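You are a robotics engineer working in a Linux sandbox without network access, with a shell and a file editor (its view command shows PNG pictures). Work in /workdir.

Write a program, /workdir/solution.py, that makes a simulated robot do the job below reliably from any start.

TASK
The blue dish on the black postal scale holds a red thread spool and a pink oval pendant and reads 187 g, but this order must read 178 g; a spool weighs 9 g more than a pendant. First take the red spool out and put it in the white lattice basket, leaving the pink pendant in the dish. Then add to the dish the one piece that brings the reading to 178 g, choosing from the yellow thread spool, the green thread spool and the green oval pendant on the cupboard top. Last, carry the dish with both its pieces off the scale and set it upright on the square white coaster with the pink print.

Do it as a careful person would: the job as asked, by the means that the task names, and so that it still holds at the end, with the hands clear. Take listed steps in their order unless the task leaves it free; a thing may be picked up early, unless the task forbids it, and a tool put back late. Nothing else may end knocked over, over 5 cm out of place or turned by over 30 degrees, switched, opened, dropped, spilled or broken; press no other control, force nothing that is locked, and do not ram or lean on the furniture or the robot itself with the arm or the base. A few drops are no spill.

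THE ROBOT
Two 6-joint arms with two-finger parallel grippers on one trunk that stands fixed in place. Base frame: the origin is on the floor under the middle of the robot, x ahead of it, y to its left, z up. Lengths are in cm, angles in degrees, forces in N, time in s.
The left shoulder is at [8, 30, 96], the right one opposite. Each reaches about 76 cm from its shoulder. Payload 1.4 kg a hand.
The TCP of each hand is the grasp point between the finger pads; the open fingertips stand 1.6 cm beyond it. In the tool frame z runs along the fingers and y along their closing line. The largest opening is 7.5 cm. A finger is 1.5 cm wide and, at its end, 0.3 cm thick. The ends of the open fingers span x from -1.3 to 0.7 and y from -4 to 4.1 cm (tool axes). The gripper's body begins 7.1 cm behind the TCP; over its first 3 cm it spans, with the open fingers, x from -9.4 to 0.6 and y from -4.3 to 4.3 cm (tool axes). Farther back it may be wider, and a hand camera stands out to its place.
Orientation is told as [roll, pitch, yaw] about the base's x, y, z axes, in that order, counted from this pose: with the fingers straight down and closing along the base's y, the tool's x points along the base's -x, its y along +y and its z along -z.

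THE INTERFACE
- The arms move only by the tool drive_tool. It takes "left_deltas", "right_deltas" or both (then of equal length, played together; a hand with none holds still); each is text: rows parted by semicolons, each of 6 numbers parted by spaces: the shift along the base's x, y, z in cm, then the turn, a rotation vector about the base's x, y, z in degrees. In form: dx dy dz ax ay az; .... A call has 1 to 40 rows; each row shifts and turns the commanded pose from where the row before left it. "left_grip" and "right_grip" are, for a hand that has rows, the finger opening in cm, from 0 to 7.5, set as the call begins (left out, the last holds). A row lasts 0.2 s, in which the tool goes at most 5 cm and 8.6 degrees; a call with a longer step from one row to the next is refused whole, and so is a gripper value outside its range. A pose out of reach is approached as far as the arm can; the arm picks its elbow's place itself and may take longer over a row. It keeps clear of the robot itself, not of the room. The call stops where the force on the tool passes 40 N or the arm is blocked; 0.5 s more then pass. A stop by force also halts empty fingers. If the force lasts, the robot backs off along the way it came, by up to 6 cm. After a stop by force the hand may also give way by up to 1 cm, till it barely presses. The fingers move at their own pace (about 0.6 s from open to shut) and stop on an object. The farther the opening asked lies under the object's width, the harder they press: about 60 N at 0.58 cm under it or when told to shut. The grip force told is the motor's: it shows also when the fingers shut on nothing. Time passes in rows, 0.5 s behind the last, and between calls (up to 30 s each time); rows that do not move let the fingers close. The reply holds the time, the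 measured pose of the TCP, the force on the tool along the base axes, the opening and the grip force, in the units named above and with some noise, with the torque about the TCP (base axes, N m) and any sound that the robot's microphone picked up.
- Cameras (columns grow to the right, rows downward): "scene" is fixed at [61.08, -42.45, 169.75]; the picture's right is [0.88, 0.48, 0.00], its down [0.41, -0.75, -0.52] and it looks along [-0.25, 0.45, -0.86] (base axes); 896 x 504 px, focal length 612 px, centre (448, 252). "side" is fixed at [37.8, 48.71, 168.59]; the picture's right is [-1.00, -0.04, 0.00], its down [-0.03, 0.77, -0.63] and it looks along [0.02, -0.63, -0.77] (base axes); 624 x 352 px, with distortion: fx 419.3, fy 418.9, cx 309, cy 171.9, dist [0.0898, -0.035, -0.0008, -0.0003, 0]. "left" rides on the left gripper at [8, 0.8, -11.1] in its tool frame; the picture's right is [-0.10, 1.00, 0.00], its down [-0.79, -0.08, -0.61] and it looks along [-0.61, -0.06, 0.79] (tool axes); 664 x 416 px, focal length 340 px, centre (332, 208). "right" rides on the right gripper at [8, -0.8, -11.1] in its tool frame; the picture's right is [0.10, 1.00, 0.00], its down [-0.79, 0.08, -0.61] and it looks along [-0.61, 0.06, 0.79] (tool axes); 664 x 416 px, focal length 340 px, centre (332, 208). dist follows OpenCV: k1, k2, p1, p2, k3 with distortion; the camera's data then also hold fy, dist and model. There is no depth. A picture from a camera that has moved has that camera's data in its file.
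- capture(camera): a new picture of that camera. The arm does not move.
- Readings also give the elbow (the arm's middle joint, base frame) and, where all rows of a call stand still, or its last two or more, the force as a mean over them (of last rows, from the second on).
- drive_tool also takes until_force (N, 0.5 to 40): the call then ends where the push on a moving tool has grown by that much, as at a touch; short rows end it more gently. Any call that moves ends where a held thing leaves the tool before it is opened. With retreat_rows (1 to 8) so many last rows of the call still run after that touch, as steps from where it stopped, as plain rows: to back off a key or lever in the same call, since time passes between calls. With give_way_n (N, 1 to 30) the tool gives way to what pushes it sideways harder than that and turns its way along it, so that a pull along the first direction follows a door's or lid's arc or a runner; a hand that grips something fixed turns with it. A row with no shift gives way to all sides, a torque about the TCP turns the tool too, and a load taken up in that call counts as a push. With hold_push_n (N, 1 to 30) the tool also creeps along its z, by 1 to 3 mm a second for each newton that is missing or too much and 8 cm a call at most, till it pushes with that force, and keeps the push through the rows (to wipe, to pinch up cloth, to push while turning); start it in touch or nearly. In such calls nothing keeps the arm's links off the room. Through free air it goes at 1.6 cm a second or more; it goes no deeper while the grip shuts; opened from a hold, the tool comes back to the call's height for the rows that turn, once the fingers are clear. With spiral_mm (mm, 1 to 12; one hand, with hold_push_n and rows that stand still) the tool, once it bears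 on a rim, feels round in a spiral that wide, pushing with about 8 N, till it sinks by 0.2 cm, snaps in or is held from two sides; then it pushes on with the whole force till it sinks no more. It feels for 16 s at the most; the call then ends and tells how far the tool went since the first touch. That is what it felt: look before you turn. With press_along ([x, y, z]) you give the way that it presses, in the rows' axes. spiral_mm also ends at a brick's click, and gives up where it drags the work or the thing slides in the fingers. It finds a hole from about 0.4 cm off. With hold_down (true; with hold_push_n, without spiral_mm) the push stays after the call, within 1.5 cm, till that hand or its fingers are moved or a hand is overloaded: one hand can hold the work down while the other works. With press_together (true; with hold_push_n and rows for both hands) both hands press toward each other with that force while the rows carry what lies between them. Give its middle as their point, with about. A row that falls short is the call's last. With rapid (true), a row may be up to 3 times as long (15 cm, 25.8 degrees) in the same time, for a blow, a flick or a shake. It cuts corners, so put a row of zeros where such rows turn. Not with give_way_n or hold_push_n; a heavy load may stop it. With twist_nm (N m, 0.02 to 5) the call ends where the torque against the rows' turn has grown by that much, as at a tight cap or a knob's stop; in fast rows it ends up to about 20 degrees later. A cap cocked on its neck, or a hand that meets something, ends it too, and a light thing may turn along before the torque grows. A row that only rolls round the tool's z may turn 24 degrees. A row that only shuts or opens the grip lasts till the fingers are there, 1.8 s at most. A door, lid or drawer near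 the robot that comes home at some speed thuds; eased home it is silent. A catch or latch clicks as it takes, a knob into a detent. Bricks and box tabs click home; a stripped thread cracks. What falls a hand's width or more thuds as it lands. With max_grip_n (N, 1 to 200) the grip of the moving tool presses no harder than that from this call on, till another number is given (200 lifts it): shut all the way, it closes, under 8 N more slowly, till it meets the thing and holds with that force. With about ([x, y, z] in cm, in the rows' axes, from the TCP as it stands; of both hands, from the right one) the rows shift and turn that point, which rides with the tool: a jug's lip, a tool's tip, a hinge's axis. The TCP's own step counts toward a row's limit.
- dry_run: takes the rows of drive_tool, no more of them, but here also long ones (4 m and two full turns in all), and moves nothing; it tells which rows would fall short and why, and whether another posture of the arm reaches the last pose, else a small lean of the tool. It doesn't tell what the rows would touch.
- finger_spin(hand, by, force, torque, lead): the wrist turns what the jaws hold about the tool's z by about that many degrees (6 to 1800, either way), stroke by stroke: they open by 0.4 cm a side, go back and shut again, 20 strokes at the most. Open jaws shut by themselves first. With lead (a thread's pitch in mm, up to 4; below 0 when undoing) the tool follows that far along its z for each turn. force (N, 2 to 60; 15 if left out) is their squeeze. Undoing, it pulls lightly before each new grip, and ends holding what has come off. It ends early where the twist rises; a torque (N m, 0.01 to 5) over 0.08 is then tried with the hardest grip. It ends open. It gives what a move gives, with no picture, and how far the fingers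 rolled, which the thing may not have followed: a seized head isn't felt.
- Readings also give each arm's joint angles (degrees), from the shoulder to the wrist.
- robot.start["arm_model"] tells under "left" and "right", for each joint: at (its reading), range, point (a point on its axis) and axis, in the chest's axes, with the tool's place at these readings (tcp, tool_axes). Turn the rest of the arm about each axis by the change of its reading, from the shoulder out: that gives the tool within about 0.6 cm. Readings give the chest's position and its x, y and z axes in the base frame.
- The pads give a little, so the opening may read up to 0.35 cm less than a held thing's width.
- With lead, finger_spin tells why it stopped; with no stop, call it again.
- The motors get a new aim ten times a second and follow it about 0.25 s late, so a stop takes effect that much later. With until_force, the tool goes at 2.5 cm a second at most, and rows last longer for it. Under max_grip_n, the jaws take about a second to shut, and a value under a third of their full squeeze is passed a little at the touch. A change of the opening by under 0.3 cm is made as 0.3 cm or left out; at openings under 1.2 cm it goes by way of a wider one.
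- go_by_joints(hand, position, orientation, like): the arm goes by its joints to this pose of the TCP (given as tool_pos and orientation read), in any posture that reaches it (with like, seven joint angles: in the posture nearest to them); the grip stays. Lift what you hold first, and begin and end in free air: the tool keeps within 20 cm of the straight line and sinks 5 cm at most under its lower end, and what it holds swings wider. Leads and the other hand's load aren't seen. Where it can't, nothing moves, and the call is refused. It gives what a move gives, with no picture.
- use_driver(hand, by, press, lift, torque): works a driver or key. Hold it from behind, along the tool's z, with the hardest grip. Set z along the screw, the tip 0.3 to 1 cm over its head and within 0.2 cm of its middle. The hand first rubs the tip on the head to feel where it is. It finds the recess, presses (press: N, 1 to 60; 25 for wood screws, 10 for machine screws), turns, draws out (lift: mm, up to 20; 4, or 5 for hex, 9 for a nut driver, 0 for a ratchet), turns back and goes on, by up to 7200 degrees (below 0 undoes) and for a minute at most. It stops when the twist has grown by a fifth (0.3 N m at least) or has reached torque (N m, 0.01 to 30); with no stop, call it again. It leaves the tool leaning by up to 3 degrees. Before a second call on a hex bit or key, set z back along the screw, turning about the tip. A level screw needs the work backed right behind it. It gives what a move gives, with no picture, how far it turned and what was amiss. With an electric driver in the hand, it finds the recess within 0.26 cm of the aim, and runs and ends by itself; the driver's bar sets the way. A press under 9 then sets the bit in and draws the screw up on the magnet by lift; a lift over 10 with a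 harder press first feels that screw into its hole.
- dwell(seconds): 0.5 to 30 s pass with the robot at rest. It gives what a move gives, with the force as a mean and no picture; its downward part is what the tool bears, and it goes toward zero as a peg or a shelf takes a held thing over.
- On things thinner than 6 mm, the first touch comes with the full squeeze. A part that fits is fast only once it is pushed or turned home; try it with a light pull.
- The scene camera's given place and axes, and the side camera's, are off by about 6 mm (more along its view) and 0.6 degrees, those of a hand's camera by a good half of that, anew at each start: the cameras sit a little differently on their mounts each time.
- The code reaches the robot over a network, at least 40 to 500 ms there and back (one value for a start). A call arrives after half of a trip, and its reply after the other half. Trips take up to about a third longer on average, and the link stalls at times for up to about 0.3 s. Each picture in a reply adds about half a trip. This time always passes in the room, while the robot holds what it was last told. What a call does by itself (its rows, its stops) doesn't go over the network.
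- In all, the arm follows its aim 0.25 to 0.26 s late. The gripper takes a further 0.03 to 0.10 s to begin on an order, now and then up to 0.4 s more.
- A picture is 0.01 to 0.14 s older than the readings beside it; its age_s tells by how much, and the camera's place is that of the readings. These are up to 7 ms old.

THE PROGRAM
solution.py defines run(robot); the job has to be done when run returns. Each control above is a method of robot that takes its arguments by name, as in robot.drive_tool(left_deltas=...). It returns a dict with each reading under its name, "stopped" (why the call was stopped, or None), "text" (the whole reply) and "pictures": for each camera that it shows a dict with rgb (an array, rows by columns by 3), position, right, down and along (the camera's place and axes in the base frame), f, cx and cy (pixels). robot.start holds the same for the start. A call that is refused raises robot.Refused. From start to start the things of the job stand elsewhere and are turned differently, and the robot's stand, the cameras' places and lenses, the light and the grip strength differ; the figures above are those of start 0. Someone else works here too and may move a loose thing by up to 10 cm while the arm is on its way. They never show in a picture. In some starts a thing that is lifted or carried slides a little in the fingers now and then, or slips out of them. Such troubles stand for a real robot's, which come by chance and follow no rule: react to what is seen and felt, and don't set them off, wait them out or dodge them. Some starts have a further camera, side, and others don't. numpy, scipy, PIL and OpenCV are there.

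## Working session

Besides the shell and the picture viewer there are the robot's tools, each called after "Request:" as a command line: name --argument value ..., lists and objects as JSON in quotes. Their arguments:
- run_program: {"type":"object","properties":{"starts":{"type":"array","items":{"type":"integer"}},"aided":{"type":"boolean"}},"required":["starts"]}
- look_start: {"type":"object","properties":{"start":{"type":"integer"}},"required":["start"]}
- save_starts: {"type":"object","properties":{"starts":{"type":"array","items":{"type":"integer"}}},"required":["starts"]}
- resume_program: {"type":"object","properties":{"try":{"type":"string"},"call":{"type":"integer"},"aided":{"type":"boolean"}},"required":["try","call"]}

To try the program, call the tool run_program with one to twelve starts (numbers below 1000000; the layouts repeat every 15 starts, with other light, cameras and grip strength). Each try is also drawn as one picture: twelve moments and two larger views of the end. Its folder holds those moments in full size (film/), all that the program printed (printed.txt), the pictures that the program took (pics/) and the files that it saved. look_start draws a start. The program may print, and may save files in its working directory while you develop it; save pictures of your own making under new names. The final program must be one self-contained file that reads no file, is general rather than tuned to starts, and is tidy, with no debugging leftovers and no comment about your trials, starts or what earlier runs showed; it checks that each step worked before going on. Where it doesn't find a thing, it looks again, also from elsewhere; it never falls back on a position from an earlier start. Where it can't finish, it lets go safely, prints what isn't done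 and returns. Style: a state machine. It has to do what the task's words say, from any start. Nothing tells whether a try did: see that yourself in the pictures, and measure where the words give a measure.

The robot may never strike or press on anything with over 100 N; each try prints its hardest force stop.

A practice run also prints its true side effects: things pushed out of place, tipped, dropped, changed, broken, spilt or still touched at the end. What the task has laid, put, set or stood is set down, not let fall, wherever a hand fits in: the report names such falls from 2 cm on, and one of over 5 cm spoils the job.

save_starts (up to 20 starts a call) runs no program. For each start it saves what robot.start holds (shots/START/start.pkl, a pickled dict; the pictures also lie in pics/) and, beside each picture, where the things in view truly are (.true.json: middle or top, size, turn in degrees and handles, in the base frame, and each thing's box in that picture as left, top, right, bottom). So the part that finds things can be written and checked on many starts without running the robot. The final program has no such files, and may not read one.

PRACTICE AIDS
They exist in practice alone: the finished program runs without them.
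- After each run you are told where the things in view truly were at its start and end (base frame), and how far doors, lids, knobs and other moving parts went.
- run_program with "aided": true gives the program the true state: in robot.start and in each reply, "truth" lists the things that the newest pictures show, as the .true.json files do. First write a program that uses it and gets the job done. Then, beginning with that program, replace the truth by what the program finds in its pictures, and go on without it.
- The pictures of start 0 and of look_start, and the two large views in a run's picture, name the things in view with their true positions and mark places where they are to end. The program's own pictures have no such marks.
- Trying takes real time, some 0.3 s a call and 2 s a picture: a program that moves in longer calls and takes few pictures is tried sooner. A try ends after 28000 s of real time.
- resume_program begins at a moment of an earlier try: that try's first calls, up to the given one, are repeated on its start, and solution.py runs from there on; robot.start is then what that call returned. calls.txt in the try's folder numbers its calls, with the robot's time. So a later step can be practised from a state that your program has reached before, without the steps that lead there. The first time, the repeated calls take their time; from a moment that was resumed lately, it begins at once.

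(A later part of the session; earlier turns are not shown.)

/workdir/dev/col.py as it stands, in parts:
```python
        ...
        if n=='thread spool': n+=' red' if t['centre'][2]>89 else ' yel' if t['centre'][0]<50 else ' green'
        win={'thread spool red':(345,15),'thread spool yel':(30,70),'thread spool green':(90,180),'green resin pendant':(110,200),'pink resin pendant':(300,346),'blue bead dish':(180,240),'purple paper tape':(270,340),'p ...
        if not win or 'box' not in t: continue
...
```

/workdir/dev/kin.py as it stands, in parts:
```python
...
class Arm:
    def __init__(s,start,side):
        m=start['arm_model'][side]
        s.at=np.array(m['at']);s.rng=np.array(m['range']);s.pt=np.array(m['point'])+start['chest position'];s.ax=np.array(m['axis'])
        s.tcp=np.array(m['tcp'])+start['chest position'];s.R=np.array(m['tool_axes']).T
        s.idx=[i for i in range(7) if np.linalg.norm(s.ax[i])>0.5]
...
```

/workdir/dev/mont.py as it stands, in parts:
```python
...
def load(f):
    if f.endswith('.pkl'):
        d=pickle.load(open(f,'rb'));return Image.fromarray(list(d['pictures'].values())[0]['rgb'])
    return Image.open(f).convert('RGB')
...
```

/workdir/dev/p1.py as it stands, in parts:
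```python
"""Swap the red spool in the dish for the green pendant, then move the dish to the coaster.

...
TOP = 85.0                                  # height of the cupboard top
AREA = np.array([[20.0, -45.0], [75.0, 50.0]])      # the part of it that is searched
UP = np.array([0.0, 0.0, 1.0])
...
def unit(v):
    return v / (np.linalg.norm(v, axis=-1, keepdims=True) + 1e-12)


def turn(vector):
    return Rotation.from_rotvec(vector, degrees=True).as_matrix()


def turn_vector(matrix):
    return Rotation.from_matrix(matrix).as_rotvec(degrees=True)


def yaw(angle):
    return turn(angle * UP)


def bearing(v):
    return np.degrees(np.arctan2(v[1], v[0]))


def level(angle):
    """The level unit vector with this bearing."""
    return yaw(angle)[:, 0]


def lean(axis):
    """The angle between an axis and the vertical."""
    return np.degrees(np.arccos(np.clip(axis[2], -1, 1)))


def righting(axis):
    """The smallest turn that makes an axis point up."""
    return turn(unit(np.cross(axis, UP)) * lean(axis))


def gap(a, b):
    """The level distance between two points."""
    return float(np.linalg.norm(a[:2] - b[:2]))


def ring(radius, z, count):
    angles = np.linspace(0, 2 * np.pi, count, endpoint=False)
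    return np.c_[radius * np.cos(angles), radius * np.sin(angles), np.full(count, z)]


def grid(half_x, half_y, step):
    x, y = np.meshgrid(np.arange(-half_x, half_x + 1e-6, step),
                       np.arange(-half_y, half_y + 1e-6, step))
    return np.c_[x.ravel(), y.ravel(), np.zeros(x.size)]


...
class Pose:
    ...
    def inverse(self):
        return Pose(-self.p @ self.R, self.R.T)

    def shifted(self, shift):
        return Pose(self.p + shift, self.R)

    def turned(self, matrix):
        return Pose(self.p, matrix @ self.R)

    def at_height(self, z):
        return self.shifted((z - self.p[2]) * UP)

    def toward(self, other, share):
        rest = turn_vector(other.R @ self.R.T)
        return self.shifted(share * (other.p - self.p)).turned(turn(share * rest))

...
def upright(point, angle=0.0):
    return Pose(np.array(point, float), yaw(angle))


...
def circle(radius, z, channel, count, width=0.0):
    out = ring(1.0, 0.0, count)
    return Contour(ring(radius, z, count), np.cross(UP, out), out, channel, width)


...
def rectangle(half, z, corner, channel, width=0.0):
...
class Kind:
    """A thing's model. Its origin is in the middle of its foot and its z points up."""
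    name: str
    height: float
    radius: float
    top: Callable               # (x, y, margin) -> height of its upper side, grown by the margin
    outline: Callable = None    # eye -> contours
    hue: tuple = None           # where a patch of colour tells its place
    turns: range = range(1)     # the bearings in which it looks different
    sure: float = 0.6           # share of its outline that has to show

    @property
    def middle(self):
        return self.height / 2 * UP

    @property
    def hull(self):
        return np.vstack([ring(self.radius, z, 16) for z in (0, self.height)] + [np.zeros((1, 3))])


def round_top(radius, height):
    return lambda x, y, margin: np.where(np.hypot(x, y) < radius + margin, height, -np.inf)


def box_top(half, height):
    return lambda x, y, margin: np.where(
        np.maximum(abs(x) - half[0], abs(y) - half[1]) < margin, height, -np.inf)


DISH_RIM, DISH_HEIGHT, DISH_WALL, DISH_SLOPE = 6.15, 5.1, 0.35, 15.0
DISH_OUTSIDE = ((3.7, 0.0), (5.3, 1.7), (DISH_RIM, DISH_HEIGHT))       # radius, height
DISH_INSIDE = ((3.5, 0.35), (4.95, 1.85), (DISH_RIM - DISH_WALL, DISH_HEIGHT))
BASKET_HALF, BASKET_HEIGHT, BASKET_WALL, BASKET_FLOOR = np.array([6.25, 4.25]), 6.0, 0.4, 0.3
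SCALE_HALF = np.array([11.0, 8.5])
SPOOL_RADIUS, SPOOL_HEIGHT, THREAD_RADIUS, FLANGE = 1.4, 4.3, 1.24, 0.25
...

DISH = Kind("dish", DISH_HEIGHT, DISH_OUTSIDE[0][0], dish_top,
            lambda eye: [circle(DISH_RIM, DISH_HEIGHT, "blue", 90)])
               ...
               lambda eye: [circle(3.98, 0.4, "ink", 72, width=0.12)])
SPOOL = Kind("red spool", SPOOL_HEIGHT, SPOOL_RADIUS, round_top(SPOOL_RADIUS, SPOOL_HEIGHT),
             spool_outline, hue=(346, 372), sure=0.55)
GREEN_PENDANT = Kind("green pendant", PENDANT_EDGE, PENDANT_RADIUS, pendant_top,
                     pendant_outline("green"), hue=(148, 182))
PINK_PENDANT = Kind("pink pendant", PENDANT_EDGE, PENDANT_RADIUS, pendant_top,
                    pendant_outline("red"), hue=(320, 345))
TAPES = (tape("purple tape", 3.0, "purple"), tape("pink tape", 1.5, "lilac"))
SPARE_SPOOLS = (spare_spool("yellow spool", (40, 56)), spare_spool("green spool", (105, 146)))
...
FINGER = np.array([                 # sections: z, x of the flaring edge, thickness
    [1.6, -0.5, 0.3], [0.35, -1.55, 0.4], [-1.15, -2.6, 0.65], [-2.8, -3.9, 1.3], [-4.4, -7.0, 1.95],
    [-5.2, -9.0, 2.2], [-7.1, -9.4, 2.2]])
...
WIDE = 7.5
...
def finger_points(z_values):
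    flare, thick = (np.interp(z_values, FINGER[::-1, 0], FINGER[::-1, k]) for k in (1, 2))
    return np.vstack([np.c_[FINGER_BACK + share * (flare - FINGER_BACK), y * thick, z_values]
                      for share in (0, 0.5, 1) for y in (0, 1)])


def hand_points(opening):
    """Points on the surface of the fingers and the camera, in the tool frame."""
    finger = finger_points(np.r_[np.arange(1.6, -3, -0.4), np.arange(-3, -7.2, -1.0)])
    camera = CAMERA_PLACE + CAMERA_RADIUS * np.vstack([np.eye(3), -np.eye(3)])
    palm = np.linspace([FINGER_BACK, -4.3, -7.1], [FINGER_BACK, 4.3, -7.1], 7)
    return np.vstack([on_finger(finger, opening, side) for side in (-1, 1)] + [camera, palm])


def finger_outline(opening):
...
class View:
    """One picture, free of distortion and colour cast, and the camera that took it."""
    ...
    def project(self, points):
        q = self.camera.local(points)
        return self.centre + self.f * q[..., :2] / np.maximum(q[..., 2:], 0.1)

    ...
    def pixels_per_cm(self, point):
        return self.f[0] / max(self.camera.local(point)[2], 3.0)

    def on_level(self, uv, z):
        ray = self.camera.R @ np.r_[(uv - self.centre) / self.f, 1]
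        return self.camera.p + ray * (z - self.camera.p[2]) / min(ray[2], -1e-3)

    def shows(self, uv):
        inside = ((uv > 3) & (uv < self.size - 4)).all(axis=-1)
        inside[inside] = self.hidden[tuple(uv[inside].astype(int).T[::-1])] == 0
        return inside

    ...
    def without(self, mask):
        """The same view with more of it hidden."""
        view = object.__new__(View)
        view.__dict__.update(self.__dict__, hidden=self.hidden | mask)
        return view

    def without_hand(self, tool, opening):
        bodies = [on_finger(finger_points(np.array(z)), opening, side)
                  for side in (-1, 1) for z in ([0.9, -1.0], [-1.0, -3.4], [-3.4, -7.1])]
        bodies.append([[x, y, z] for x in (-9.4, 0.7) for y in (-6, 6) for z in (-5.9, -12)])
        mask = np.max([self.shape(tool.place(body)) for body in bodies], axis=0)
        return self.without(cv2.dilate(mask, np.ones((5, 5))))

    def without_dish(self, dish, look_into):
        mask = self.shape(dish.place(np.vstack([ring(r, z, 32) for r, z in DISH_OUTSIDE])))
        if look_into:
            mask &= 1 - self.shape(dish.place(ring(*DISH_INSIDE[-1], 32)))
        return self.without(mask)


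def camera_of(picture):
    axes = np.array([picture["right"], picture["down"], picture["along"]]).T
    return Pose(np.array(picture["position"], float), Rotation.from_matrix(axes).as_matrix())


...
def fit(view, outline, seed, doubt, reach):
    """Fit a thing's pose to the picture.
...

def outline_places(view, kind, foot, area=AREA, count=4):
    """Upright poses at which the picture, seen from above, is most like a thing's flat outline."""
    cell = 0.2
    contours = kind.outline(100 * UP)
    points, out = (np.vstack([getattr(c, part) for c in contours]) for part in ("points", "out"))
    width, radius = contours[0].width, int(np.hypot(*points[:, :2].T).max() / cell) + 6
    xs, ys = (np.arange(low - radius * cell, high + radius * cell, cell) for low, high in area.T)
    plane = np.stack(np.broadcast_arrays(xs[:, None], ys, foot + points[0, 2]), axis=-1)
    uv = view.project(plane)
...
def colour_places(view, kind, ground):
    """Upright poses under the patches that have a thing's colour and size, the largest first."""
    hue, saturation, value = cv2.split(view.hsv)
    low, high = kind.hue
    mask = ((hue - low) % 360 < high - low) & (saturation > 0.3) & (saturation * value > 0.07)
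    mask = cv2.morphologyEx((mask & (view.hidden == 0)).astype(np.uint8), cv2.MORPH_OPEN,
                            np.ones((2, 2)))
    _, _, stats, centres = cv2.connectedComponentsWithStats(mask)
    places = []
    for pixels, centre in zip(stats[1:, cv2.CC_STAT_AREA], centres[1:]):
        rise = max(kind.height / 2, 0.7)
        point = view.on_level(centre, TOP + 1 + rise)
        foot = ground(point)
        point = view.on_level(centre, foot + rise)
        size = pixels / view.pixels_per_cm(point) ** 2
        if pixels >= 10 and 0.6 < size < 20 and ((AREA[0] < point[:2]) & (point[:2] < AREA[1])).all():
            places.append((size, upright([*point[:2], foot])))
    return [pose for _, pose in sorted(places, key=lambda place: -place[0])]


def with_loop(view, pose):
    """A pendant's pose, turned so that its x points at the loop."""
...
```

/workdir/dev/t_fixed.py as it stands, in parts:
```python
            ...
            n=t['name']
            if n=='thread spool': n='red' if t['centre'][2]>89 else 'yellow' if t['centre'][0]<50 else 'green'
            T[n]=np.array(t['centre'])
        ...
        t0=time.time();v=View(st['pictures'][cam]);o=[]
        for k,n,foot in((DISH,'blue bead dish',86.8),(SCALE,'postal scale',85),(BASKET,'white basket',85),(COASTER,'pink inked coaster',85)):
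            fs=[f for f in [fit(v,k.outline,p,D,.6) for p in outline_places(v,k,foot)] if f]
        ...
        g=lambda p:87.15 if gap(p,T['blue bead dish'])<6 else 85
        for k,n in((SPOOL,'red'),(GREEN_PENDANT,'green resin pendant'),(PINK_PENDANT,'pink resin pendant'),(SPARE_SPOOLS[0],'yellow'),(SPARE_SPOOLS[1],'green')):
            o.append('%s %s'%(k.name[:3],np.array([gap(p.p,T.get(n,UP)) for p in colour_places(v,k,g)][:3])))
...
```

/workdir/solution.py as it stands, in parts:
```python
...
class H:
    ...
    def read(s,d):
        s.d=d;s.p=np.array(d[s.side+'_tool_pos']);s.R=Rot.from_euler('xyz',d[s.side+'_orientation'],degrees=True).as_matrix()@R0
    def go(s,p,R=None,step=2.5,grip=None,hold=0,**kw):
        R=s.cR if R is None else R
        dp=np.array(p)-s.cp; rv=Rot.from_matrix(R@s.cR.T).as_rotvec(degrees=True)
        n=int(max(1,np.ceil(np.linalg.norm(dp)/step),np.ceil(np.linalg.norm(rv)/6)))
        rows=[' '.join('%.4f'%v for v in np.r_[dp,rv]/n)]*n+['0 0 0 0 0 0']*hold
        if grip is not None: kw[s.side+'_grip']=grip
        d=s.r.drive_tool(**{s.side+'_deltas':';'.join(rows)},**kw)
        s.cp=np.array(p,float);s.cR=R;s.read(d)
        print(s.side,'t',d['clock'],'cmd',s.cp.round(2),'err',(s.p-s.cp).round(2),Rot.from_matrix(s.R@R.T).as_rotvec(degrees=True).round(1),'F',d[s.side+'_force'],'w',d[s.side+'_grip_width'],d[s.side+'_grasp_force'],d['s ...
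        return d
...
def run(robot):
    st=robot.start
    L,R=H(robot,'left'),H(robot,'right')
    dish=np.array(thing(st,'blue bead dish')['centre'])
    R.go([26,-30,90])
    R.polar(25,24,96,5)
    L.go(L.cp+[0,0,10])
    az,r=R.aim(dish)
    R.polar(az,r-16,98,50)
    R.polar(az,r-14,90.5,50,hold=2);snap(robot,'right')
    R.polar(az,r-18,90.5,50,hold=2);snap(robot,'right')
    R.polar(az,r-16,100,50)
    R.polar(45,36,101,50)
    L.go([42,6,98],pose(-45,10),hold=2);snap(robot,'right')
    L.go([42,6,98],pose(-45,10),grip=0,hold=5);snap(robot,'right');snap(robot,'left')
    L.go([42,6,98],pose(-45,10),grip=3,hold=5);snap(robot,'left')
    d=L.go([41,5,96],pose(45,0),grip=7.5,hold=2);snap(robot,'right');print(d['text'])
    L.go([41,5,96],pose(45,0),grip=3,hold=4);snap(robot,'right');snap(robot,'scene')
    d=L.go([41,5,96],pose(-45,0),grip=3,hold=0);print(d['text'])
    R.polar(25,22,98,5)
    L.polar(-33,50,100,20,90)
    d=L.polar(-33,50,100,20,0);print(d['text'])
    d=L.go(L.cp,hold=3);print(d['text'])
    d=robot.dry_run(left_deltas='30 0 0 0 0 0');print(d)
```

View /workdir/pics/a.png

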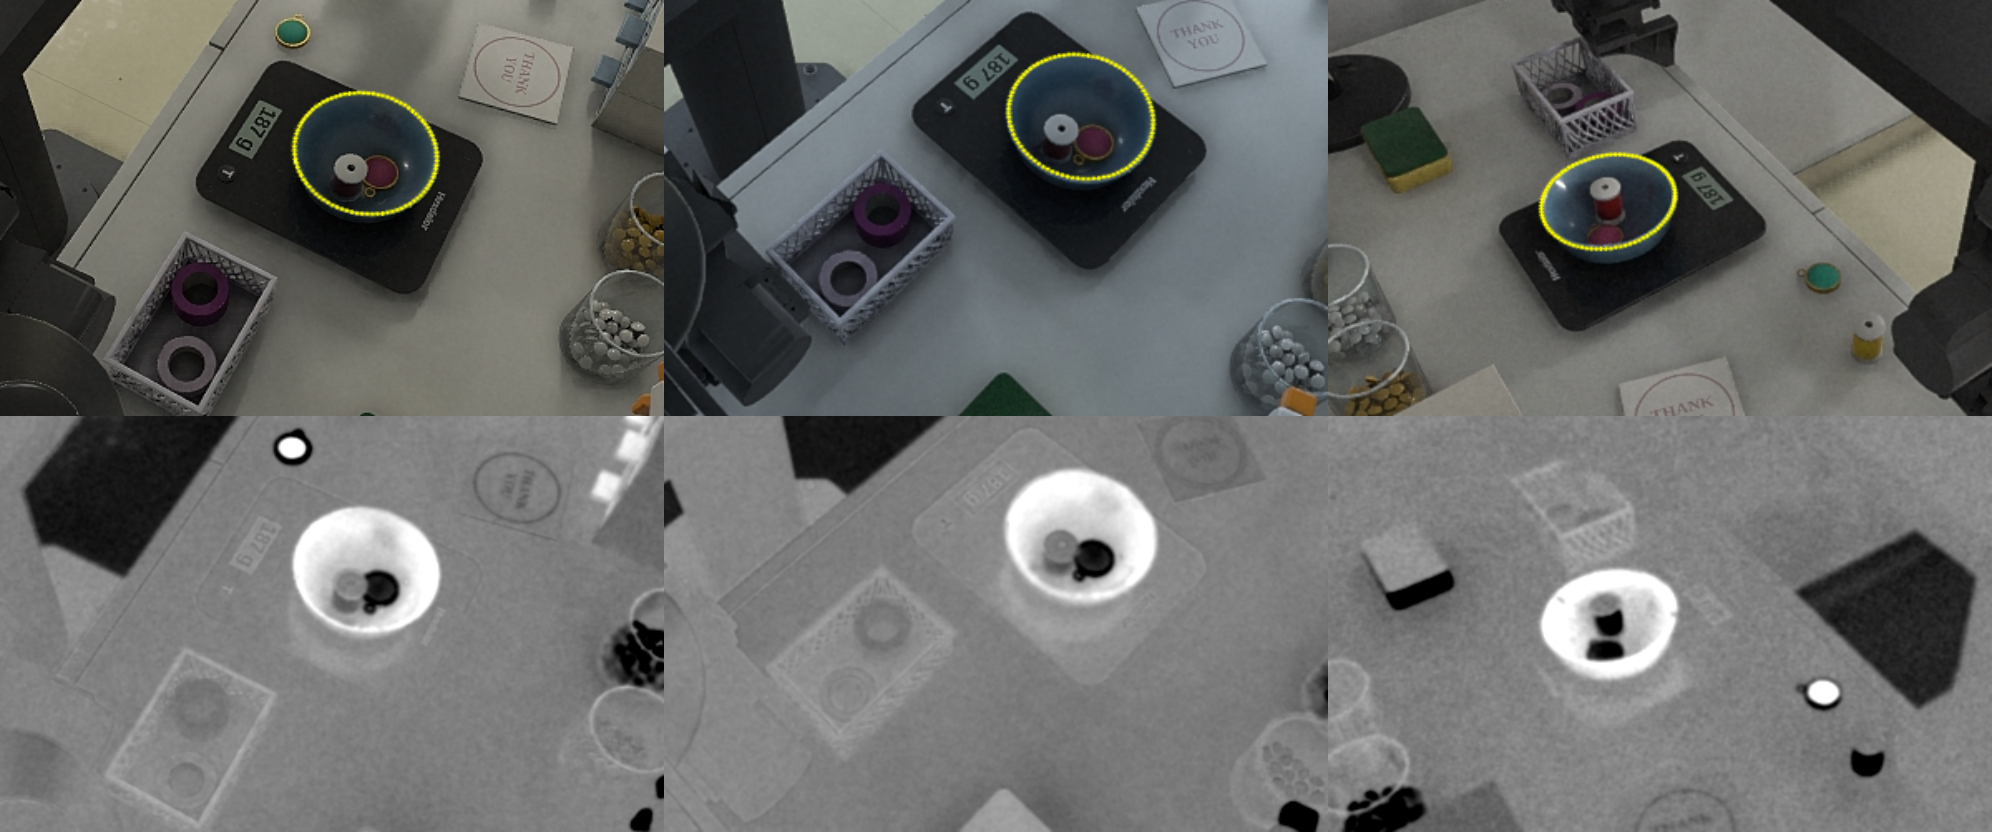

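```bash
cd /workdir; python - <<'E'
s=open('dev/p1.py').read()
def rep(a,b):
    global s
    assert s.count(a)==1,(a,s.count(a))
    s=s.replace(a,b)
rep('''    sure: float = 0.6           # share of its outline that has to show
''','''    sure: float = 0.6           # share of its outline that has to show
    floor: float = None         # height at which it bears other things
    profile: tuple = None       # (radius, height) of its outside, unless it is a cylinder
''')
rep('''        return np.vstack([ring(self.radius, z, 16) for z in (0, self.height)] + [np.zeros((1, 3))])
''','''        profile = self.profile or ((self.radius, 0), (self.radius, self.height))
        return np.vstack([ring(radius, z, 24) for radius, z in profile] + [np.zeros((1, 3))])
''')
a=s.index('DISH = Kind(');b=s.index('SPOOL = Kind(')
s=s[:a]+'''DISH = Kind("dish", DISH_HEIGHT, DISH_RIM, dish_top,
            lambda eye: [circle(DISH_RIM, DISH_HEIGHT, "blue", 90)],
            floor=DISH_INSIDE[0][1], profile=DISH_OUTSIDE)
SCALE = Kind("scale", 1.8, 8.5, box_top(SCALE_HALF, 1.8),
             lambda eye: rectangle(SCALE_HALF, 1.5, 2.0, "dark"),
             turns=range(0, 180, 4), sure=0.45, floor=1.8)
BASKET = Kind("basket", BASKET_HEIGHT, 4.25, basket_top,
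              lambda eye: rectangle(BASKET_HALF - BASKET_WALL / 2, BASKET_HEIGHT - 0.1, 0.4,
                                    "lilac", BASKET_WALL),
              turns=range(0, 180, 4), sure=0.68, floor=BASKET_FLOOR)
COASTER = Kind("coaster", 0.4, 4.75, round_top(5.3, 0.4),
               lambda eye: [circle(4.03, 0.4, "ink", 72, width=0.12)], floor=0.4)
'''+s[b:]
rep('''        mask = self.shape(dish.place(np.vstack([ring(r, z, 32) for r, z in DISH_OUTSIDE])))
''','''        mask = self.shape(dish.place(DISH.hull))
''')
a=s.index('def outline_places');
rep('def outline_places(view, kind, foot, area=AREA, count=4):','def outline_places(view, kind, foot, area, count=4):')
rep('''        foot = ground(point)
''','''        foot = ground(kind, point)
''')
open('dev/p1.py','w').write(s)
E
cat > dev/p2.py <<'E'


# ---------------------------------------------------------------------------- the arms

class Setback(Exception):
    """A step didn't work."""


def aimed(heading, tilt=0.0, roll=0.0):
    """A hand whose fingers point down, swung ahead by the tilt and to the left by the roll."""
    return yaw(heading) @ turn([roll, 0, 0]) @ turn([0, -tilt, 0]) @ np.diag([-1.0, 1.0, -1.0])


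def angle_between(a, b):
    return float(np.linalg.norm(turn_vector(a.R @ b.R.T)))


class Chain:
    """An arm's joints."""

    def __init__(self, model, chest):
        moving = np.linalg.norm(model["axis"], axis=1) > 0.5
        self.home, self.limits = np.array(model["at"])[moving], np.array(model["range"])[moving]
        self.points = chest.place(np.array(model["point"])[moving])
        self.axes = unit(np.array(model["axis"])[moving]) @ chest.R.T
        self.tool = chest @ Pose(np.array(model["tcp"]), np.array(model["tool_axes"]).T)

    def forward(self, angles):
        """The tool's pose at these joint angles, and how it goes with each of them."""
        link, points, axes = upright([0, 0, 0]), [], []
        for point, axis, R in zip(self.points, self.axes,
                                  turn(self.axes * (angles - self.home)[:, None])):
            points.append(link.place(point))
            axes.append(link.R @ axis)
            link = link @ Pose(point - R @ point, R)
        tool = link @ self.tool
        return tool, np.c_[np.radians(np.cross(axes, tool.p - points)), axes].T

    def reaches(self, goal, spare):
        """Whether the tool gets to the goal with so many degrees to spare in each joint."""
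        angles, weights = self.home, np.repeat([1.0, 0.3], 3)
        for _ in range(20):
            tool, slopes = self.forward(angles)
            error = weights * np.r_[goal.p - tool.p, turn_vector(goal.R @ tool.R.T)]
            if np.linalg.norm(error) < 0.05:
                return bool((abs(angles - self.limits.mean(1)) < np.ptp(self.limits, axis=1) / 2
                             - spare).all())
            slopes = weights[:, None] * slopes
            step = np.linalg.solve(slopes.T @ slopes + 1e-4 * np.eye(6), slopes.T @ error)
            angles = angles + step * min(1.0, 25 / abs(step).max())
        return False


TRAVEL = TOP + 13.0             # the TCP's height when an empty hand goes from place to place


class Arm:
    """One arm. Its poses are the readings, corrected by what its camera has shown."""

    def __init__(self, robot, side):
        start = robot.start
        self.robot, self.side = robot, side
        chest = Pose(np.array(start["chest position"]), np.array(start["chest axes"]).T)
        self.chain = Chain(start["arm_model"][side], chest)
        self.base = self.chain.points[0] * [1, 1, 0]
        self._take(start)
        self.twist, self.rise, self.trued = np.eye(3), 0.0, False
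        self.told_mount = self.reading.inverse() @ camera_of(start["pictures"][side])
        self.mount, self.mount_share = self.told_mount, 0.6
        self._find_fingers(start["pictures"][side])

    def _take(self, reply):
        angles = Rotation.from_euler("xyz", reply[f"{self.side}_orientation"], degrees=True)
        self.reading = Pose(np.array(reply[f"{self.side}_tool_pos"]), angles.as_matrix() @ aimed(0))
        self.opening = reply[f"{self.side}_grip_width"]

    def _find_fingers(self, picture):
        """Learn how the camera sits on the hand from where it sees the fingers."""
        view = View(picture)
        seen = fit(view, lambda eye: finger_outline(self.opening),
                   view.camera @ self.told_mount.inverse(), [0.35] * 6, 0.9)
        if seen and seen.share > self.mount_share:
            self.mount, self.mount_share = seen.pose.inverse() @ view.camera, seen.share

    def azimuth(self, point):
        return bearing(point - self.base)

    def _error(self, point):
        facing = yaw(self.azimuth(point))
        return facing @ self.twist @ facing.T

    @property
    def tool(self):
        return self.reading.turned(self._error(self.reading.p)).shifted(self.rise * UP)

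    def _as_read(self, pose):
        return pose.turned(self._error(pose.p).T).shifted(-self.rise * UP)

    def true_up(self, seen, foot):
        """Learn the readings' error from a thing known to stand upright at this height."""
        in_tool, facing = self.tool.inverse() @ seen, yaw(self.azimuth(self.reading.p))
        self.twist = facing.T @ righting(seen.axis) @ facing @ self.twist
        self.rise += foot - (self.tool @ in_tool).p[2]
        self.trued = True
        return self.tool @ in_tool

    def reaches(self, pose):
        return self.chain.reaches(self._as_read(pose.shifted(level(self.azimuth(pose.p)))), 3.0)

    def aloft(self, pose, z=TRAVEL):
        """The pose above this one, swung outward as far as the arm needs to get there."""
        across = level(self.azimuth(pose.p) - 90)
        for tilt in range(0, 31, 3):
            raised = pose.at_height(max(z, pose.p[2])).turned(turn(tilt * across))
            if self.reaches(raised):
                return raised
        return pose.at_height(max(z, pose.p[2])).shifted(-3 * level(self.azimuth(pose.p)))

    def look(self):
        picture = self.robot.capture(camera=self.side)["pictures"][self.side]
        self.reading = camera_of(picture) @ self.told_mount.inverse()
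        if self.opening > WIDE - 0.2 and self.mount_share < 0.9:
            self._find_fingers(picture)
        return View(picture, self.tool @ self.mount).without_hand(self.tool, self.opening)

    def _drive(self, rows, opening=None, **options):
        options[f"{self.side}_deltas"] = "; ".join(" ".join(f"{v:.4f}" for v in row) for row in rows)
        if opening is not None:
            options[f"{self.side}_grip"] = opening
        reply = self.robot.drive_tool(**options)
        self._take(reply)
        return reply["stopped"]

    def _rows(self, goal, pace):
        """Rows from here to the goal that start and end slowly."""
        aim = self._as_read(goal)
        way = np.r_[aim.p - self.reading.p, turn_vector(aim.R @ self.reading.R.T)]
        length = max(np.linalg.norm(way[:3]), np.linalg.norm(way[3:]) / 2)
        count = int(np.clip(np.ceil(np.pi / 2 * length / pace), 1, 40))
        shares = np.sin(np.pi * (np.arange(count) + 0.5) / count)
        return np.outer(shares / shares.sum(), way)

    def go(self, goal, pace=3.5, opening=None):
        stopped = self._drive(self._rows(goal, pace), opening)
        if stopped:
            raise Setback(f"the {self.side} arm was stopped: {stopped}")

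    def settle(self, goal, within=0.2, pace=2.5, opening=None):
        """Go to the goal, and make up for what the joints' friction leaves undone."""
        for _ in range(6):
            self.go(goal, pace, opening)
            if np.linalg.norm(self.tool.p - goal.p) < within:
                return
        if np.linalg.norm(self.tool.p - goal.p) > 1.5:
            raise Setback(f"the {self.side} arm fell short")

    def descend(self, goal, touch=10.0):
        """Go gently down to the goal or to a touch. Returns how much of the way is left."""
        self.go(goal.at_height((self.tool.p[2] + goal.p[2]) / 2), pace=1.5)
        for _ in range(3):
            stopped = self._drive(self._rows(goal, 0.6), until_force=touch)
            if stopped or self.tool.p[2] < goal.p[2] + 0.1:
                break
        return self.tool.p[2] - goal.p[2]

    def grip(self, opening):
        self._drive(np.zeros((1, 6)), opening)

    def climb(self):
        if self.tool.p[2] < TRAVEL - 1.5:
            self.go(self.aloft(self.tool), pace=2.5)

    def travel(self, goal, opening=None):
        self.climb()
        self.go(goal, opening=opening)

    def _folded(self, azimuth, tilt=8.0):
        return Pose(self.base + 21 * level(azimuth) + TRAVEL * UP, aimed(azimuth, tilt))

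    def leave_start(self):
        """Draw the hand back from the cupboard before it rises, as things may hang above it."""
        if self.side == "right":
            self.go(self._folded(0, 0).at_height(self.tool.p[2] + 1.5))
        else:
            self.climb()
        self.park()

    def park(self):
        parked = self._folded(10 if self.side == "right" else 20)
        if gap(self.tool.p, parked.p) > 2 or self.tool.p[2] < TRAVEL - 1.5:
            self.travel(parked, opening=WIDE)

    def viewpoint(self, target):
        """A pose from which the camera looks down on the target about as steeply as it can."""
        ray = turn([0, -14, 0]) @ UP
        options = []
        for spin in (0,) if self.side == "right" else (0, 45, 90):
            for outward in range(0, 50, 4):
                azimuth = self.azimuth(target)
                R = turn(outward * level(azimuth - 90)) @ aimed(azimuth + spin, spin / 6)
                eye, down = R @ self.mount.p, R @ ray
                spot = eye + down * (target[2] - TRAVEL - eye[2]) / down[2]
                options.append((lean(-down) + spin / 7, Pose(target - spot, R)))
        return self.cheapest(options)

    def cheapest(self, options, *rises):
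        """Of (cost, pose) options, the cheapest one that the arm reaches, also when raised so far."""
        for _, pose in sorted(options, key=lambda option: option[0]):
            if all(self.reaches(pose.shifted(rise * UP)) for rise in (*rises, 0)):
                return pose
        raise Setback(f"the {self.side} arm doesn't reach there")


# ---------------------------------------------------------------------------- the cupboard top

BEARERS = (SCALE, COASTER, BASKET, DISH)            # each may stand on those before it
PENDANTS = (GREEN_PENDANT, PINK_PENDANT)


class World:
    """Where the things were last seen."""

    def __init__(self):
        self.poses = {}

    def top(self, kind, points, margin=0.0):
        pose = self.poses[kind]
        local = (points - pose.p) @ yaw(bearing(pose.R[:, 0]))
        return pose.p[2] + kind.top(local[..., 0], local[..., 1], margin)

    def covers(self, kind, point, margin=0.0):
        return kind in self.poses and np.isfinite(self.top(kind, point, margin))

    def holds(self, bearer, kind, margin=0.0):
        return kind in self.poses and self.covers(bearer, self.poses[kind].place(kind.middle), margin)

    def ground(self, kind, point, margin=0.0):
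        """The height at which a thing would rest at this place."""
        below = BEARERS[:BEARERS.index(kind)] if kind in BEARERS else BEARERS
        return max([TOP] + [self.poses[bearer].p[2] + bearer.floor for bearer in below
                            if self.covers(bearer, point, margin)])

    def contents(self, bearer):
        return [kind for kind in self.poses
                if bearer in (DISH, BASKET) and kind not in BEARERS and self.holds(bearer, kind)]

    def put(self, kind, pose):
        """Note a thing's new pose. What it holds goes along."""
        for piece in self.contents(kind):
            old = self.poses[kind]
            swing = (bearing(pose.R[:, 0]) - bearing(old.R[:, 0]) + 90) % 180 - 90
            change = upright(pose.p, swing if kind is BASKET else 0) @ upright(old.p).inverse()
            self.poses[piece] = change @ self.poses[piece]
        self.poses[kind] = pose

    def lowest(self, places, shape, kinds, margin):
        """How low a shape's origin can come down at each of these places."""
        points = places[:, None] + shape
        tops = np.full(points.shape[:2], TOP)
        for kind in kinds:
            tops = np.maximum(tops, self.top(kind, points, margin))
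        return (tops - shape[:, 2]).max(axis=1)

    def besides(self, kind):
        return [other for other in self.poses if other is not kind and other not in self.contents(kind)]


def around(point, reach):
    return point[:2] + np.array([[-reach], [reach]])


def lying(pose):
    return 45 < lean(pose.axis) < 135


def lying_spools(place):
    """The poses of a spool that lies on its side at this place."""
    poses = [Pose(place.p + SPOOL_RADIUS * UP, yaw(angle) @ turn([0, 90, 0]))
             for angle in range(0, 180, 30)]
    return [pose.shifted(-pose.R @ SPOOL.middle) for pose in poses]


def underside(kind, pose):
    return pose.place(kind.hull)[:, 2].min()


def along_ray(view, kind, pose, foot):
    """The pose slid along the camera's ray till the thing rests at this height."""
    ray = pose.place(kind.height * UP) - view.camera.p
    return pose.shifted(ray * (foot - underside(kind, pose)) / ray[2])


class Eyes:
    """Finds things in pictures and notes them in the world."""

    def __init__(self, robot, world):
        self.robot, self.world = robot, world
        self.cameras = [name for name in ("scene", "side") if name in robot.start["pictures"]]
        self.hints = {}

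    def fixed_views(self):
        for name in self.cameras:
            yield View(self.robot.capture(camera=name)["pictures"][name])

    def from_afar(self, view, kind):
        """The pose of a large thing in a fixed camera's picture, or None."""
        foot = TOP + (SCALE.height if kind is DISH else 0)
        seen = best_fit(view, kind, outline_places(view, kind, foot, AREA),
                        [3, 3, 2, 0.6, 0.6, 10], 0.7, least_shown=0.6)
        if seen:
            pose = seen.pose.turned(righting(seen.pose.axis))
            return along_ray(view, kind, pose, self.world.ground(kind, pose.p))
        return None

    def survey(self):
        """Note the large things, and where the small ones seem to be."""
        found, self.hints = set(), {}
        for view in self.fixed_views():
            for kind in BEARERS:
                pose = None if kind in found else self.from_afar(view, kind)
                if pose:
                    self.world.put(kind, pose)
                    found.add(kind)
            for kind in (SPOOL, *PENDANTS):
                self.hints.setdefault(kind, []).extend(colour_places(view, kind, self.world.ground)[:3])

    def _seeds(self, view, kind):
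        """Poses to try: first the one last seen, then those that the picture suggests."""
        world, known = self.world, self.world.poses.get(kind)
        if kind.hue:
            places = colour_places(view, kind, world.ground)[:3]
            yield places + ([known] if known else [])
            if kind is SPOOL:
                yield [pose for place in places for pose in lying_spools(place)]
        elif kind in TAPES:
            basket = world.poses[BASKET].p
            yield [known] if known else outline_places(view, kind, basket[2] + BASKET_FLOOR,
                                                       around(basket, 4.5))
        else:
            if known:
                yield [known] + outline_places(view, kind, known.p[2], around(known.p, 4), 2)
            for foot in (TOP + SCALE.height, TOP) if kind is DISH else (TOP,):
                yield outline_places(view, kind, foot, around(view.on_level(view.centre - [0, 80], foot), 22))

    def sight(self, arm, view, kind, least_shown=0.45):
        """Find a thing in a hand's view and note it. A large one also trues the arm."""
        world = self.world
        view.camera = arm.tool @ arm.mount
        if kind not in BEARERS and DISH in world.poses:
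            view = view.without_dish(world.poses[DISH], look_into=True)
        tilt, rise = (1.5, 0.5) if arm.trued else (4.0, 1.2)
        if kind.hue:
            tilt, rise = 5.0, 0.7
        seen = None
        for seeds in self._seeds(view, kind):
            seen = best_fit(view, kind, seeds, [2, 2, rise, tilt, tilt, 20], 0.8, least_shown)
            if seen:
                break
        if not seen:
            return False
        pose = seen.pose
        feet = [world.ground(kind, pose.place(kind.middle), margin) for margin in (-1.5, 1.5)]
        foot = min(feet, key=lambda z: abs(z - underside(kind, pose)))
        if kind in (DISH, BASKET, COASTER) and seen.shown > 0.6:
            pose = arm.true_up(pose, foot)
        elif lean(pose.axis) < 10:
            pose = pose.turned(righting(pose.axis))
            if not kind.hue:
                pose = along_ray(view, kind, pose, foot)
        world.put(kind, with_loop(view, pose) if kind in PENDANTS else pose)
        return True

    def spare_spools(self, arm, view):
        """Note the other spools where they stand near the hand."""
        view.camera = arm.tool @ arm.mount
        for kind in SPARE_SPOOLS:
            for pose in colour_places(view, kind, self.world.ground):
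                size = view.pixels_per_cm(pose.p)
                if size > 12 and all(gap(pose.p, self.world.poses[other].p) > other.radius + 1
                                     for other in (*PENDANTS, DISH) if other in self.world.poses):
                    self.world.put(kind, pose)
                    break


# ---------------------------------------------------------------------------- grasps

def holding(point, R, pad):
    """The tool pose that brings this place between its pads to the point."""
    return Pose(point - R @ pad, R)


def spool_grasps(pose, azimuth):
    if not lying(pose):
        neck = pose.place(SPOOL.middle) + (SPOOL_HEIGHT / 2 - 1.1) * UP
        return [(abs(tilt - 32) / 10 + abs(swing) / 15,
                 holding(neck, aimed(azimuth + swing, tilt), [0, 0, 0.8]))
                for swing in range(-45, 46, 15) for tilt in range(12, 49, 4)]
    headings = bearing(pose.axis) + np.array([0, 180])
    return [(abs(tilt - 10) / 20 + abs(roll) / 12 + abs((heading - azimuth + 180) % 360 - 180) / 60,
             holding(pose.place(SPOOL.middle), aimed(heading, tilt, roll), [0, 0, 0.9]))
            for heading in headings for tilt in range(-10, 46, 5) for roll in range(-30, 31, 10)]


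def pendant_grasps(pose, azimuth):
    grasps = []
    for swing in range(-90, 91, 10):
        off_loop = abs((azimuth + swing - bearing(pose.R[:, 0])) % 180 - 90)
        for tilt in range(0, 41, 4):
            grasp = holding(pose.p, aimed(azimuth + swing, tilt), [0, 0, 1.25])
            tips = grasp.place(finger_points(FINGER[:1, 0]))[:, 2].min()
            grasps.append((abs(tilt - 8) / 10 + abs(swing) / 30 + max(0, 45 - off_loop) / 3,
                           grasp.shifted((pose.p[2] - tips) * UP)))
    return grasps


def dish_grasps(pose, azimuth):
    depth, grasps = 1.9, []
    radius = DISH_RIM - DISH_WALL / 2 - depth * np.tan(np.radians(DISH_SLOPE))
    for swing in range(-100, 101, 10):
        inward = azimuth + swing - bearing(pose.R[:, 0])
        wall = -radius * level(inward) + (DISH_HEIGHT - depth) * UP
        for side in (-1, 1):
            R = aimed(inward + 90 * side, 16, -side * DISH_SLOPE)
            grasps.append((abs(swing + 20 * side) / 20 + (side < 0), pose @ holding(wall, R, [-0.1, 0, 0.8])))
    return grasps


@dataclass(frozen=True, eq=False)
class Errand:
    thing: Kind
    goal: Kind
    grasps: Callable        # (thing's pose, the arm's azimuth) -> (cost, tool pose) options
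    width: tuple            # least and greatest opening while it is held
    opening: float          # when the fingers go round it
    release: float          # when they let go
    standoff: float         # height above the grasp from which the hand comes straight down
    spots: np.ndarray       # where it may be set, in the goal's frame
    swings: tuple           # turns about the vertical between grasp and release

    def __str__(self):
        return f"the {self.thing.name} {'on' if self.goal is COASTER else 'in'} the {self.goal.name}"


DISH_SPOTS = np.vstack([ring(radius, 0, 24) for radius in np.arange(0.25, 2.6, 0.25)])
ERRANDS = (
    Errand(SPOOL, BASKET, spool_grasps, (2.0, 3.2), 4.6, 3.7, 3.0,
           grid(*(BASKET_HALF - BASKET_WALL - SPOOL_RADIUS - 0.05), 0.1), range(-60, 61, 10)),
    Errand(GREEN_PENDANT, DISH, pendant_grasps, (2.8, 3.9), 5.4, 4.2, 2.5,
           DISH_SPOTS, range(-120, 121, 10)),
    Errand(DISH, COASTER, dish_grasps, (0.0, 1.5), 4.0, 3.5, 3.5,
           np.zeros((1, 3)), range(-24, 25, 6)))


def plan_grasp(world, arm, errand):
    """The grasp that keeps the open hand best clear of everything else."""
    pose, others = world.poses[errand.thing], world.besides(errand.thing)
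    hand, options = hand_points(errand.opening), []
    for cost, grasp in errand.grasps(pose, arm.azimuth(pose.p)):
        touching, near = (world.lowest(grasp.p[None], hand @ grasp.R.T, others, margin)[0] - grasp.p[2]
                          for margin in (0.1, 0.7))
        if touching < 0.6:
            options.append((cost + 8 * max(0, touching - 0.2) + 2 * np.clip(near - 0.2, 0, 1),
                            grasp.shifted(max(0, touching - 0.3) * UP)))
    return arm.cheapest(options, errand.standoff)


def plan_release(world, arm, errand, held, attitude):
    """The tool pose that sets the held thing lowest and freest in its goal.

    held: the thing's pose in the tool frame; attitude: its orientation when it was at rest.
    """
    goal = world.poses[errand.goal]
    contents = [kind for kind in world.contents(errand.goal) if kind is not errand.thing]
    azimuth, spots = arm.azimuth(goal.p), goal.place(errand.spots)
    middle = held.place(errand.thing.middle)
    body, hand = held.place(errand.thing.hull) - middle, hand_points(errand.release) - middle
    hand = hand[hand[:, 2] > -6]
    tippable = errand.thing in PENDANTS or lying(Pose(spots[0], attitude))
    options = []
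    for swing in errand.swings:
        for tip in range(0, 41, 5) if tippable else (0,):
            R = turn(tip * level(azimuth - 90)) @ yaw(swing) @ attitude @ held.R.T
            askew = abs((bearing(R[:, 1]) - 90 - azimuth + 180) % 360 - 180)
            if errand.thing is not DISH and (askew > 45 or not arm.reaches(
                    Pose(goal.p - 2 * level(azimuth) + 3 * UP, R))):
                continue
            walls = world.lowest(spots, body @ R.T, [errand.goal], 0.0)
            heights = [np.maximum(walls, world.lowest(spots, body @ R.T, contents, margin))
                       for margin in (-0.1, 0.05, 0.2, 0.35, 0.5)]
            costs = heights[0] + np.mean(heights, axis=0) + 0.02 * np.linalg.norm(errand.spots, axis=1)
            best = np.argsort(costs)[:60]
            fingers = world.lowest(spots[best], hand @ R.T, [errand.goal, *contents], 0.15)
            rest = np.maximum(heights[0][best], fingers)
            costs = costs[best] + 3 * (rest - heights[0][best]) + tip / 60
            costs += abs(swing) / 30 if errand.thing is DISH else askew / 150
            options += [(costs[k], Pose(np.r_[spots[best[k], :2], rest[k]] - R @ middle, R))
                        for k in np.argsort(costs)[:12]]
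    return arm.cheapest(options, errand.standoff)


# ---------------------------------------------------------------------------- the job

class State(Enum):
    SURVEY = auto()         # park the arms and look from the fixed cameras
    CHOOSE = auto()         # take the next errand and find its thing and its goal
    INSPECT = auto()        # look at the goal from close by
    APPROACH = auto()       # bring the hand above the thing
    GRASP = auto()          # take hold of it and lift it
    CARRY = auto()          # bring it above the goal
    RELEASE = auto()        # set it down
    CHECK = auto()          # see that it is where it belongs
    RECOVER = auto()        # after a setback: empty the hand safely
    FINISH = auto()
    END = auto()


SWEEP = [np.array([x, y, TOP]) for x in (53, 39) for y in (0, 14, -15, 28)]
SETBACKS = 10               # that are borne before giving up


class Job:
    def __init__(self, robot):
        self.robot, self.world = robot, World()
        self.eyes = Eyes(robot, self.world)
        self.arms = [Arm(robot, side) for side in ("right", "left")]
        self.arm, self.todo = self.arms[0], list(ERRANDS)
        self.grasp = self.release = self.held = self.attitude = None
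        self.setbacks = self.rounds = 0
        self.started = False

    @property
    def errand(self):
        return self.todo[0]

    def run(self):
        steps = {State.SURVEY: self.survey, State.CHOOSE: self.choose, State.INSPECT: self.inspect,
                 State.APPROACH: self.approach, State.GRASP: self.take, State.CARRY: self.carry,
                 State.RELEASE: self.set_down, State.CHECK: self.check,
                 State.RECOVER: self.recover, State.FINISH: self.finish}
        state = State.SURVEY
        while state is not State.END:
            try:
                state = steps[state]()
            except (Setback, self.robot.Refused) as setback:
                print(f"{state.name}: {setback}")
                self.setbacks += 1
                state = State.RECOVER if self.setbacks < SETBACKS + 3 else State.END
        for errand in self.todo:
            print(f"Not done: {errand}.")

    # -- looking

    def use_arm_for(self, *points):
        self.arm = min(self.arms, key=lambda arm: sum(gap(arm.base, p) ** 2 for p in points))
        for arm in self.arms:
            if arm is not self.arm:
                arm.park()

    def see(self, kind, view=None):
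        """Whether the hand's camera finds this thing. What it stands in is noted first."""
        view = view or self.arm.look()
        for bearer in BEARERS if kind not in BEARERS else ():
            if self.world.holds(bearer, kind, 4.0) or self.world.covers(bearer, self.arm.tool.p, 4.0):
                self.eyes.sight(self.arm, view, bearer)
        return self.eyes.sight(self.arm, view, kind)

    def look_at(self, point):
        self.arm.travel(self.arm.viewpoint(point), opening=WIDE)
        return self.arm.look()

    def search(self, kind):
        """Look at each place where the thing may be, then all over the top."""
        known = [self.world.poses[kind]] if kind in self.world.poses else []
        places = [pose.p + kind.middle for pose in known + self.eyes.hints.get(kind, [])] + SWEEP
        for k, place in enumerate(places):
            if all(gap(place, tried) > 3 for tried in places[:k]):
                self.use_arm_for(place)
                try:
                    view = self.look_at(place)
                except Setback:
                    continue
                if self.see(kind, view):
                    return
        raise Setback(f"the {kind.name} wasn't found")

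    def again(self, state):
        """Repeat a step because a thing has moved, but not for ever."""
        self.rounds += 1
        if self.rounds > 6:
            raise Setback(f"the hand doesn't come into line for {self.errand}")
        return state

    def see_held(self, view):
        """Note how the thing sits in the fingers, and return the view without it."""
        arm, thing = self.arm, self.errand.thing
        low, high = self.errand.width
        if not low <= arm.opening <= high:
            raise Setback(f"the {thing.name} isn't in the fingers")
        seen = best_fit(view, thing, [arm.tool @ self.held], [0.5] * 3 + [5] * 3, 0.8, 0.2)
        if seen:
            self.held = arm.tool.inverse() @ seen.pose
        return view.without(view.shape((arm.tool @ self.held).place(thing.hull)))

    def see_goal(self):
        """Look at the held thing and past it. Tells whether the goal shows."""
        view, goal = self.see_held(self.arm.look()), self.errand.goal
        if not self.eyes.sight(self.arm, view, goal, least_shown=0.2):
            return False
        for kind in self.world.contents(goal):
            if kind in TAPES or kind is PINK_PENDANT:
                self.eyes.sight(self.arm, view, kind, least_shown=0.6)
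        return True

    # -- the states

    def survey(self):
        for arm in self.arms:
            if self.started:
                arm.park()
            else:
                arm.leave_start()
        self.started = True
        self.eyes.survey()
        return State.CHOOSE

    def choose(self):
        if not self.todo:
            return State.FINISH
        world, thing, goal = self.world, self.errand.thing, self.errand.goal
        self.rounds = 0
        for kind in (DISH, goal):
            if kind not in world.poses:
                self.search(kind)
        if thing not in world.poses:
            hints = [world.poses[DISH]] if thing is SPOOL else self.eyes.hints[thing]
            if hints and not self.setbacks:
                world.put(thing, upright([*hints[0].p[:2], world.ground(thing, hints[0].p)]))
            else:
                self.search(thing)
        self.use_arm_for(world.poses[thing].p, world.poses[goal].p)
        return State.INSPECT

    def inspect(self):
        world, goal = self.world, self.errand.goal
        for _ in range(2):
            place = world.poses[goal].p + goal.middle
            view = self.look_at(place)
            if not self.see(goal, view):
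                del world.poses[goal]
                raise Setback(f"the {goal.name} isn't where it was")
            if gap(place, world.poses[goal].p) < 3:
                break
        for kind in {BASKET: TAPES, DISH: (PINK_PENDANT,)}.get(goal, ()):
            world.poses.pop(kind, None)
            self.eyes.sight(self.arm, view, kind)
        self.eyes.spare_spools(self.arm, view)
        return State.APPROACH

    def approach(self):
        arm, errand = self.arm, self.errand
        planned = plan_grasp(self.world, arm, errand)
        arm.travel(arm.aloft(planned), opening=errand.opening)
        if not self.see(errand.thing):
            raise Setback(f"the {errand.thing.name} isn't where it was")
        self.grasp = plan_grasp(self.world, arm, errand)
        if gap(self.grasp.p, planned.p) > 3 or angle_between(self.grasp, planned) > 30:
            return self.again(State.APPROACH)
        return State.GRASP

    def take(self):
        arm, errand, world = self.arm, self.errand, self.world
        thing = errand.thing
        for rise, slack in ((errand.standoff, 2.0), (0.0, 0.6)):
            arm.settle(self.grasp.shifted(errand.standoff * UP), within=0.25)
            if not rise:
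                arm.descend(self.grasp)
            before = world.poses[thing].place(thing.middle)
            seen = self.see(thing)
            shift = world.poses[thing].place(thing.middle) - before
            if not seen or np.linalg.norm(shift) > slack:
                arm.go(self.grasp.shifted(errand.standoff * UP))
                return self.again(State.APPROACH)
            self.grasp = self.grasp.shifted(shift)
        arm.grip(0.0)
        pose = world.poses[thing]
        self.attitude = pose.R if lying(pose) else righting(pose.axis) @ pose.R
        self.held = arm.tool.inverse() @ pose
        if thing is not DISH:
            self.held = self.held.shifted(-self.held.place(thing.middle) * [0, 1, 0])
        self.grasp = arm.tool
        arm.go(arm.tool.shifted((2.0 if thing is DISH else errand.standoff) * UP), pace=1.0)
        self.see_held(arm.look())
        return State.CARRY

    def entry(self):
        """The pose from which the held thing is lowered, with its foot just inside the goal."""
        goal = self.errand.goal
        foot = underside(self.errand.thing, self.release @ self.held)
        return self.release.shifted(max(self.world.poses[goal].p[2] + goal.height - 1 - foot, 1.5) * UP)

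    def inward(self):
        """A step away from the goal's wall."""
        way = (self.world.poses[self.errand.goal].p - (self.release @ self.held).p) * [1, 1, 0]
        return way * min(1.0, 1.0 / (np.linalg.norm(way) + 1e-6))

    def plan_release(self):
        self.release = plan_release(self.world, self.arm, self.errand, self.held, self.attitude)

    def carry_to(self, end):
        """Carry the held thing to above this pose, just high enough to clear all on the way."""
        arm, thing = self.arm, self.errand.thing
        begin = arm.tool.turned(righting((arm.tool @ self.held).axis)) if thing is DISH else arm.tool
        shape = np.vstack([self.held.place(thing.hull), hand_points(arm.opening)])
        z = 1.5 + max(self.world.lowest(pose.p[None], shape @ pose.R.T, self.world.besides(thing), 1.5)[0]
                      for pose in (begin.toward(end, share) for share in np.linspace(0, 1, 16)))
        pace = 1.5 if thing is DISH else 2.5
        for pose in (begin, end):
            arm.settle(pose.at_height(z) if thing is DISH else arm.aloft(pose, z), 0.6, pace)

    def carry(self):
        self.plan_release()
        planned = self.release
        self.carry_to(self.entry().shifted(self.inward()))
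        if not self.see_goal():
            goal = self.errand.goal
            places = (self.eyes.from_afar(view, goal) for view in self.eyes.fixed_views())
            pose = next((pose for pose in places if pose), None)
            if pose and gap(pose.p, self.world.poses[goal].p) > 3:
                self.world.put(goal, pose)
                return self.again(State.CARRY)
            if goal is not COASTER:
                raise Setback(f"the {goal.name} doesn't show past the hand")
        self.plan_release()
        if gap(self.release.p, planned.p) > 3 or angle_between(self.release, planned) > 30:
            return self.again(State.CARRY)
        return State.RELEASE

    def set_down(self):
        arm, errand, world = self.arm, self.errand, self.world
        above = self.entry().shifted(self.inward())
        arm.settle(above.at_height(max(arm.tool.p[2], above.p[2])), 0.5, pace=1.5)
        arm.settle(above, 0.3, pace=1.5)
        before = world.poses[errand.goal].p
        self.see_goal()
        if gap(world.poses[errand.goal].p, before) > 1.5:
            return self.again(State.CARRY)
        self.plan_release()
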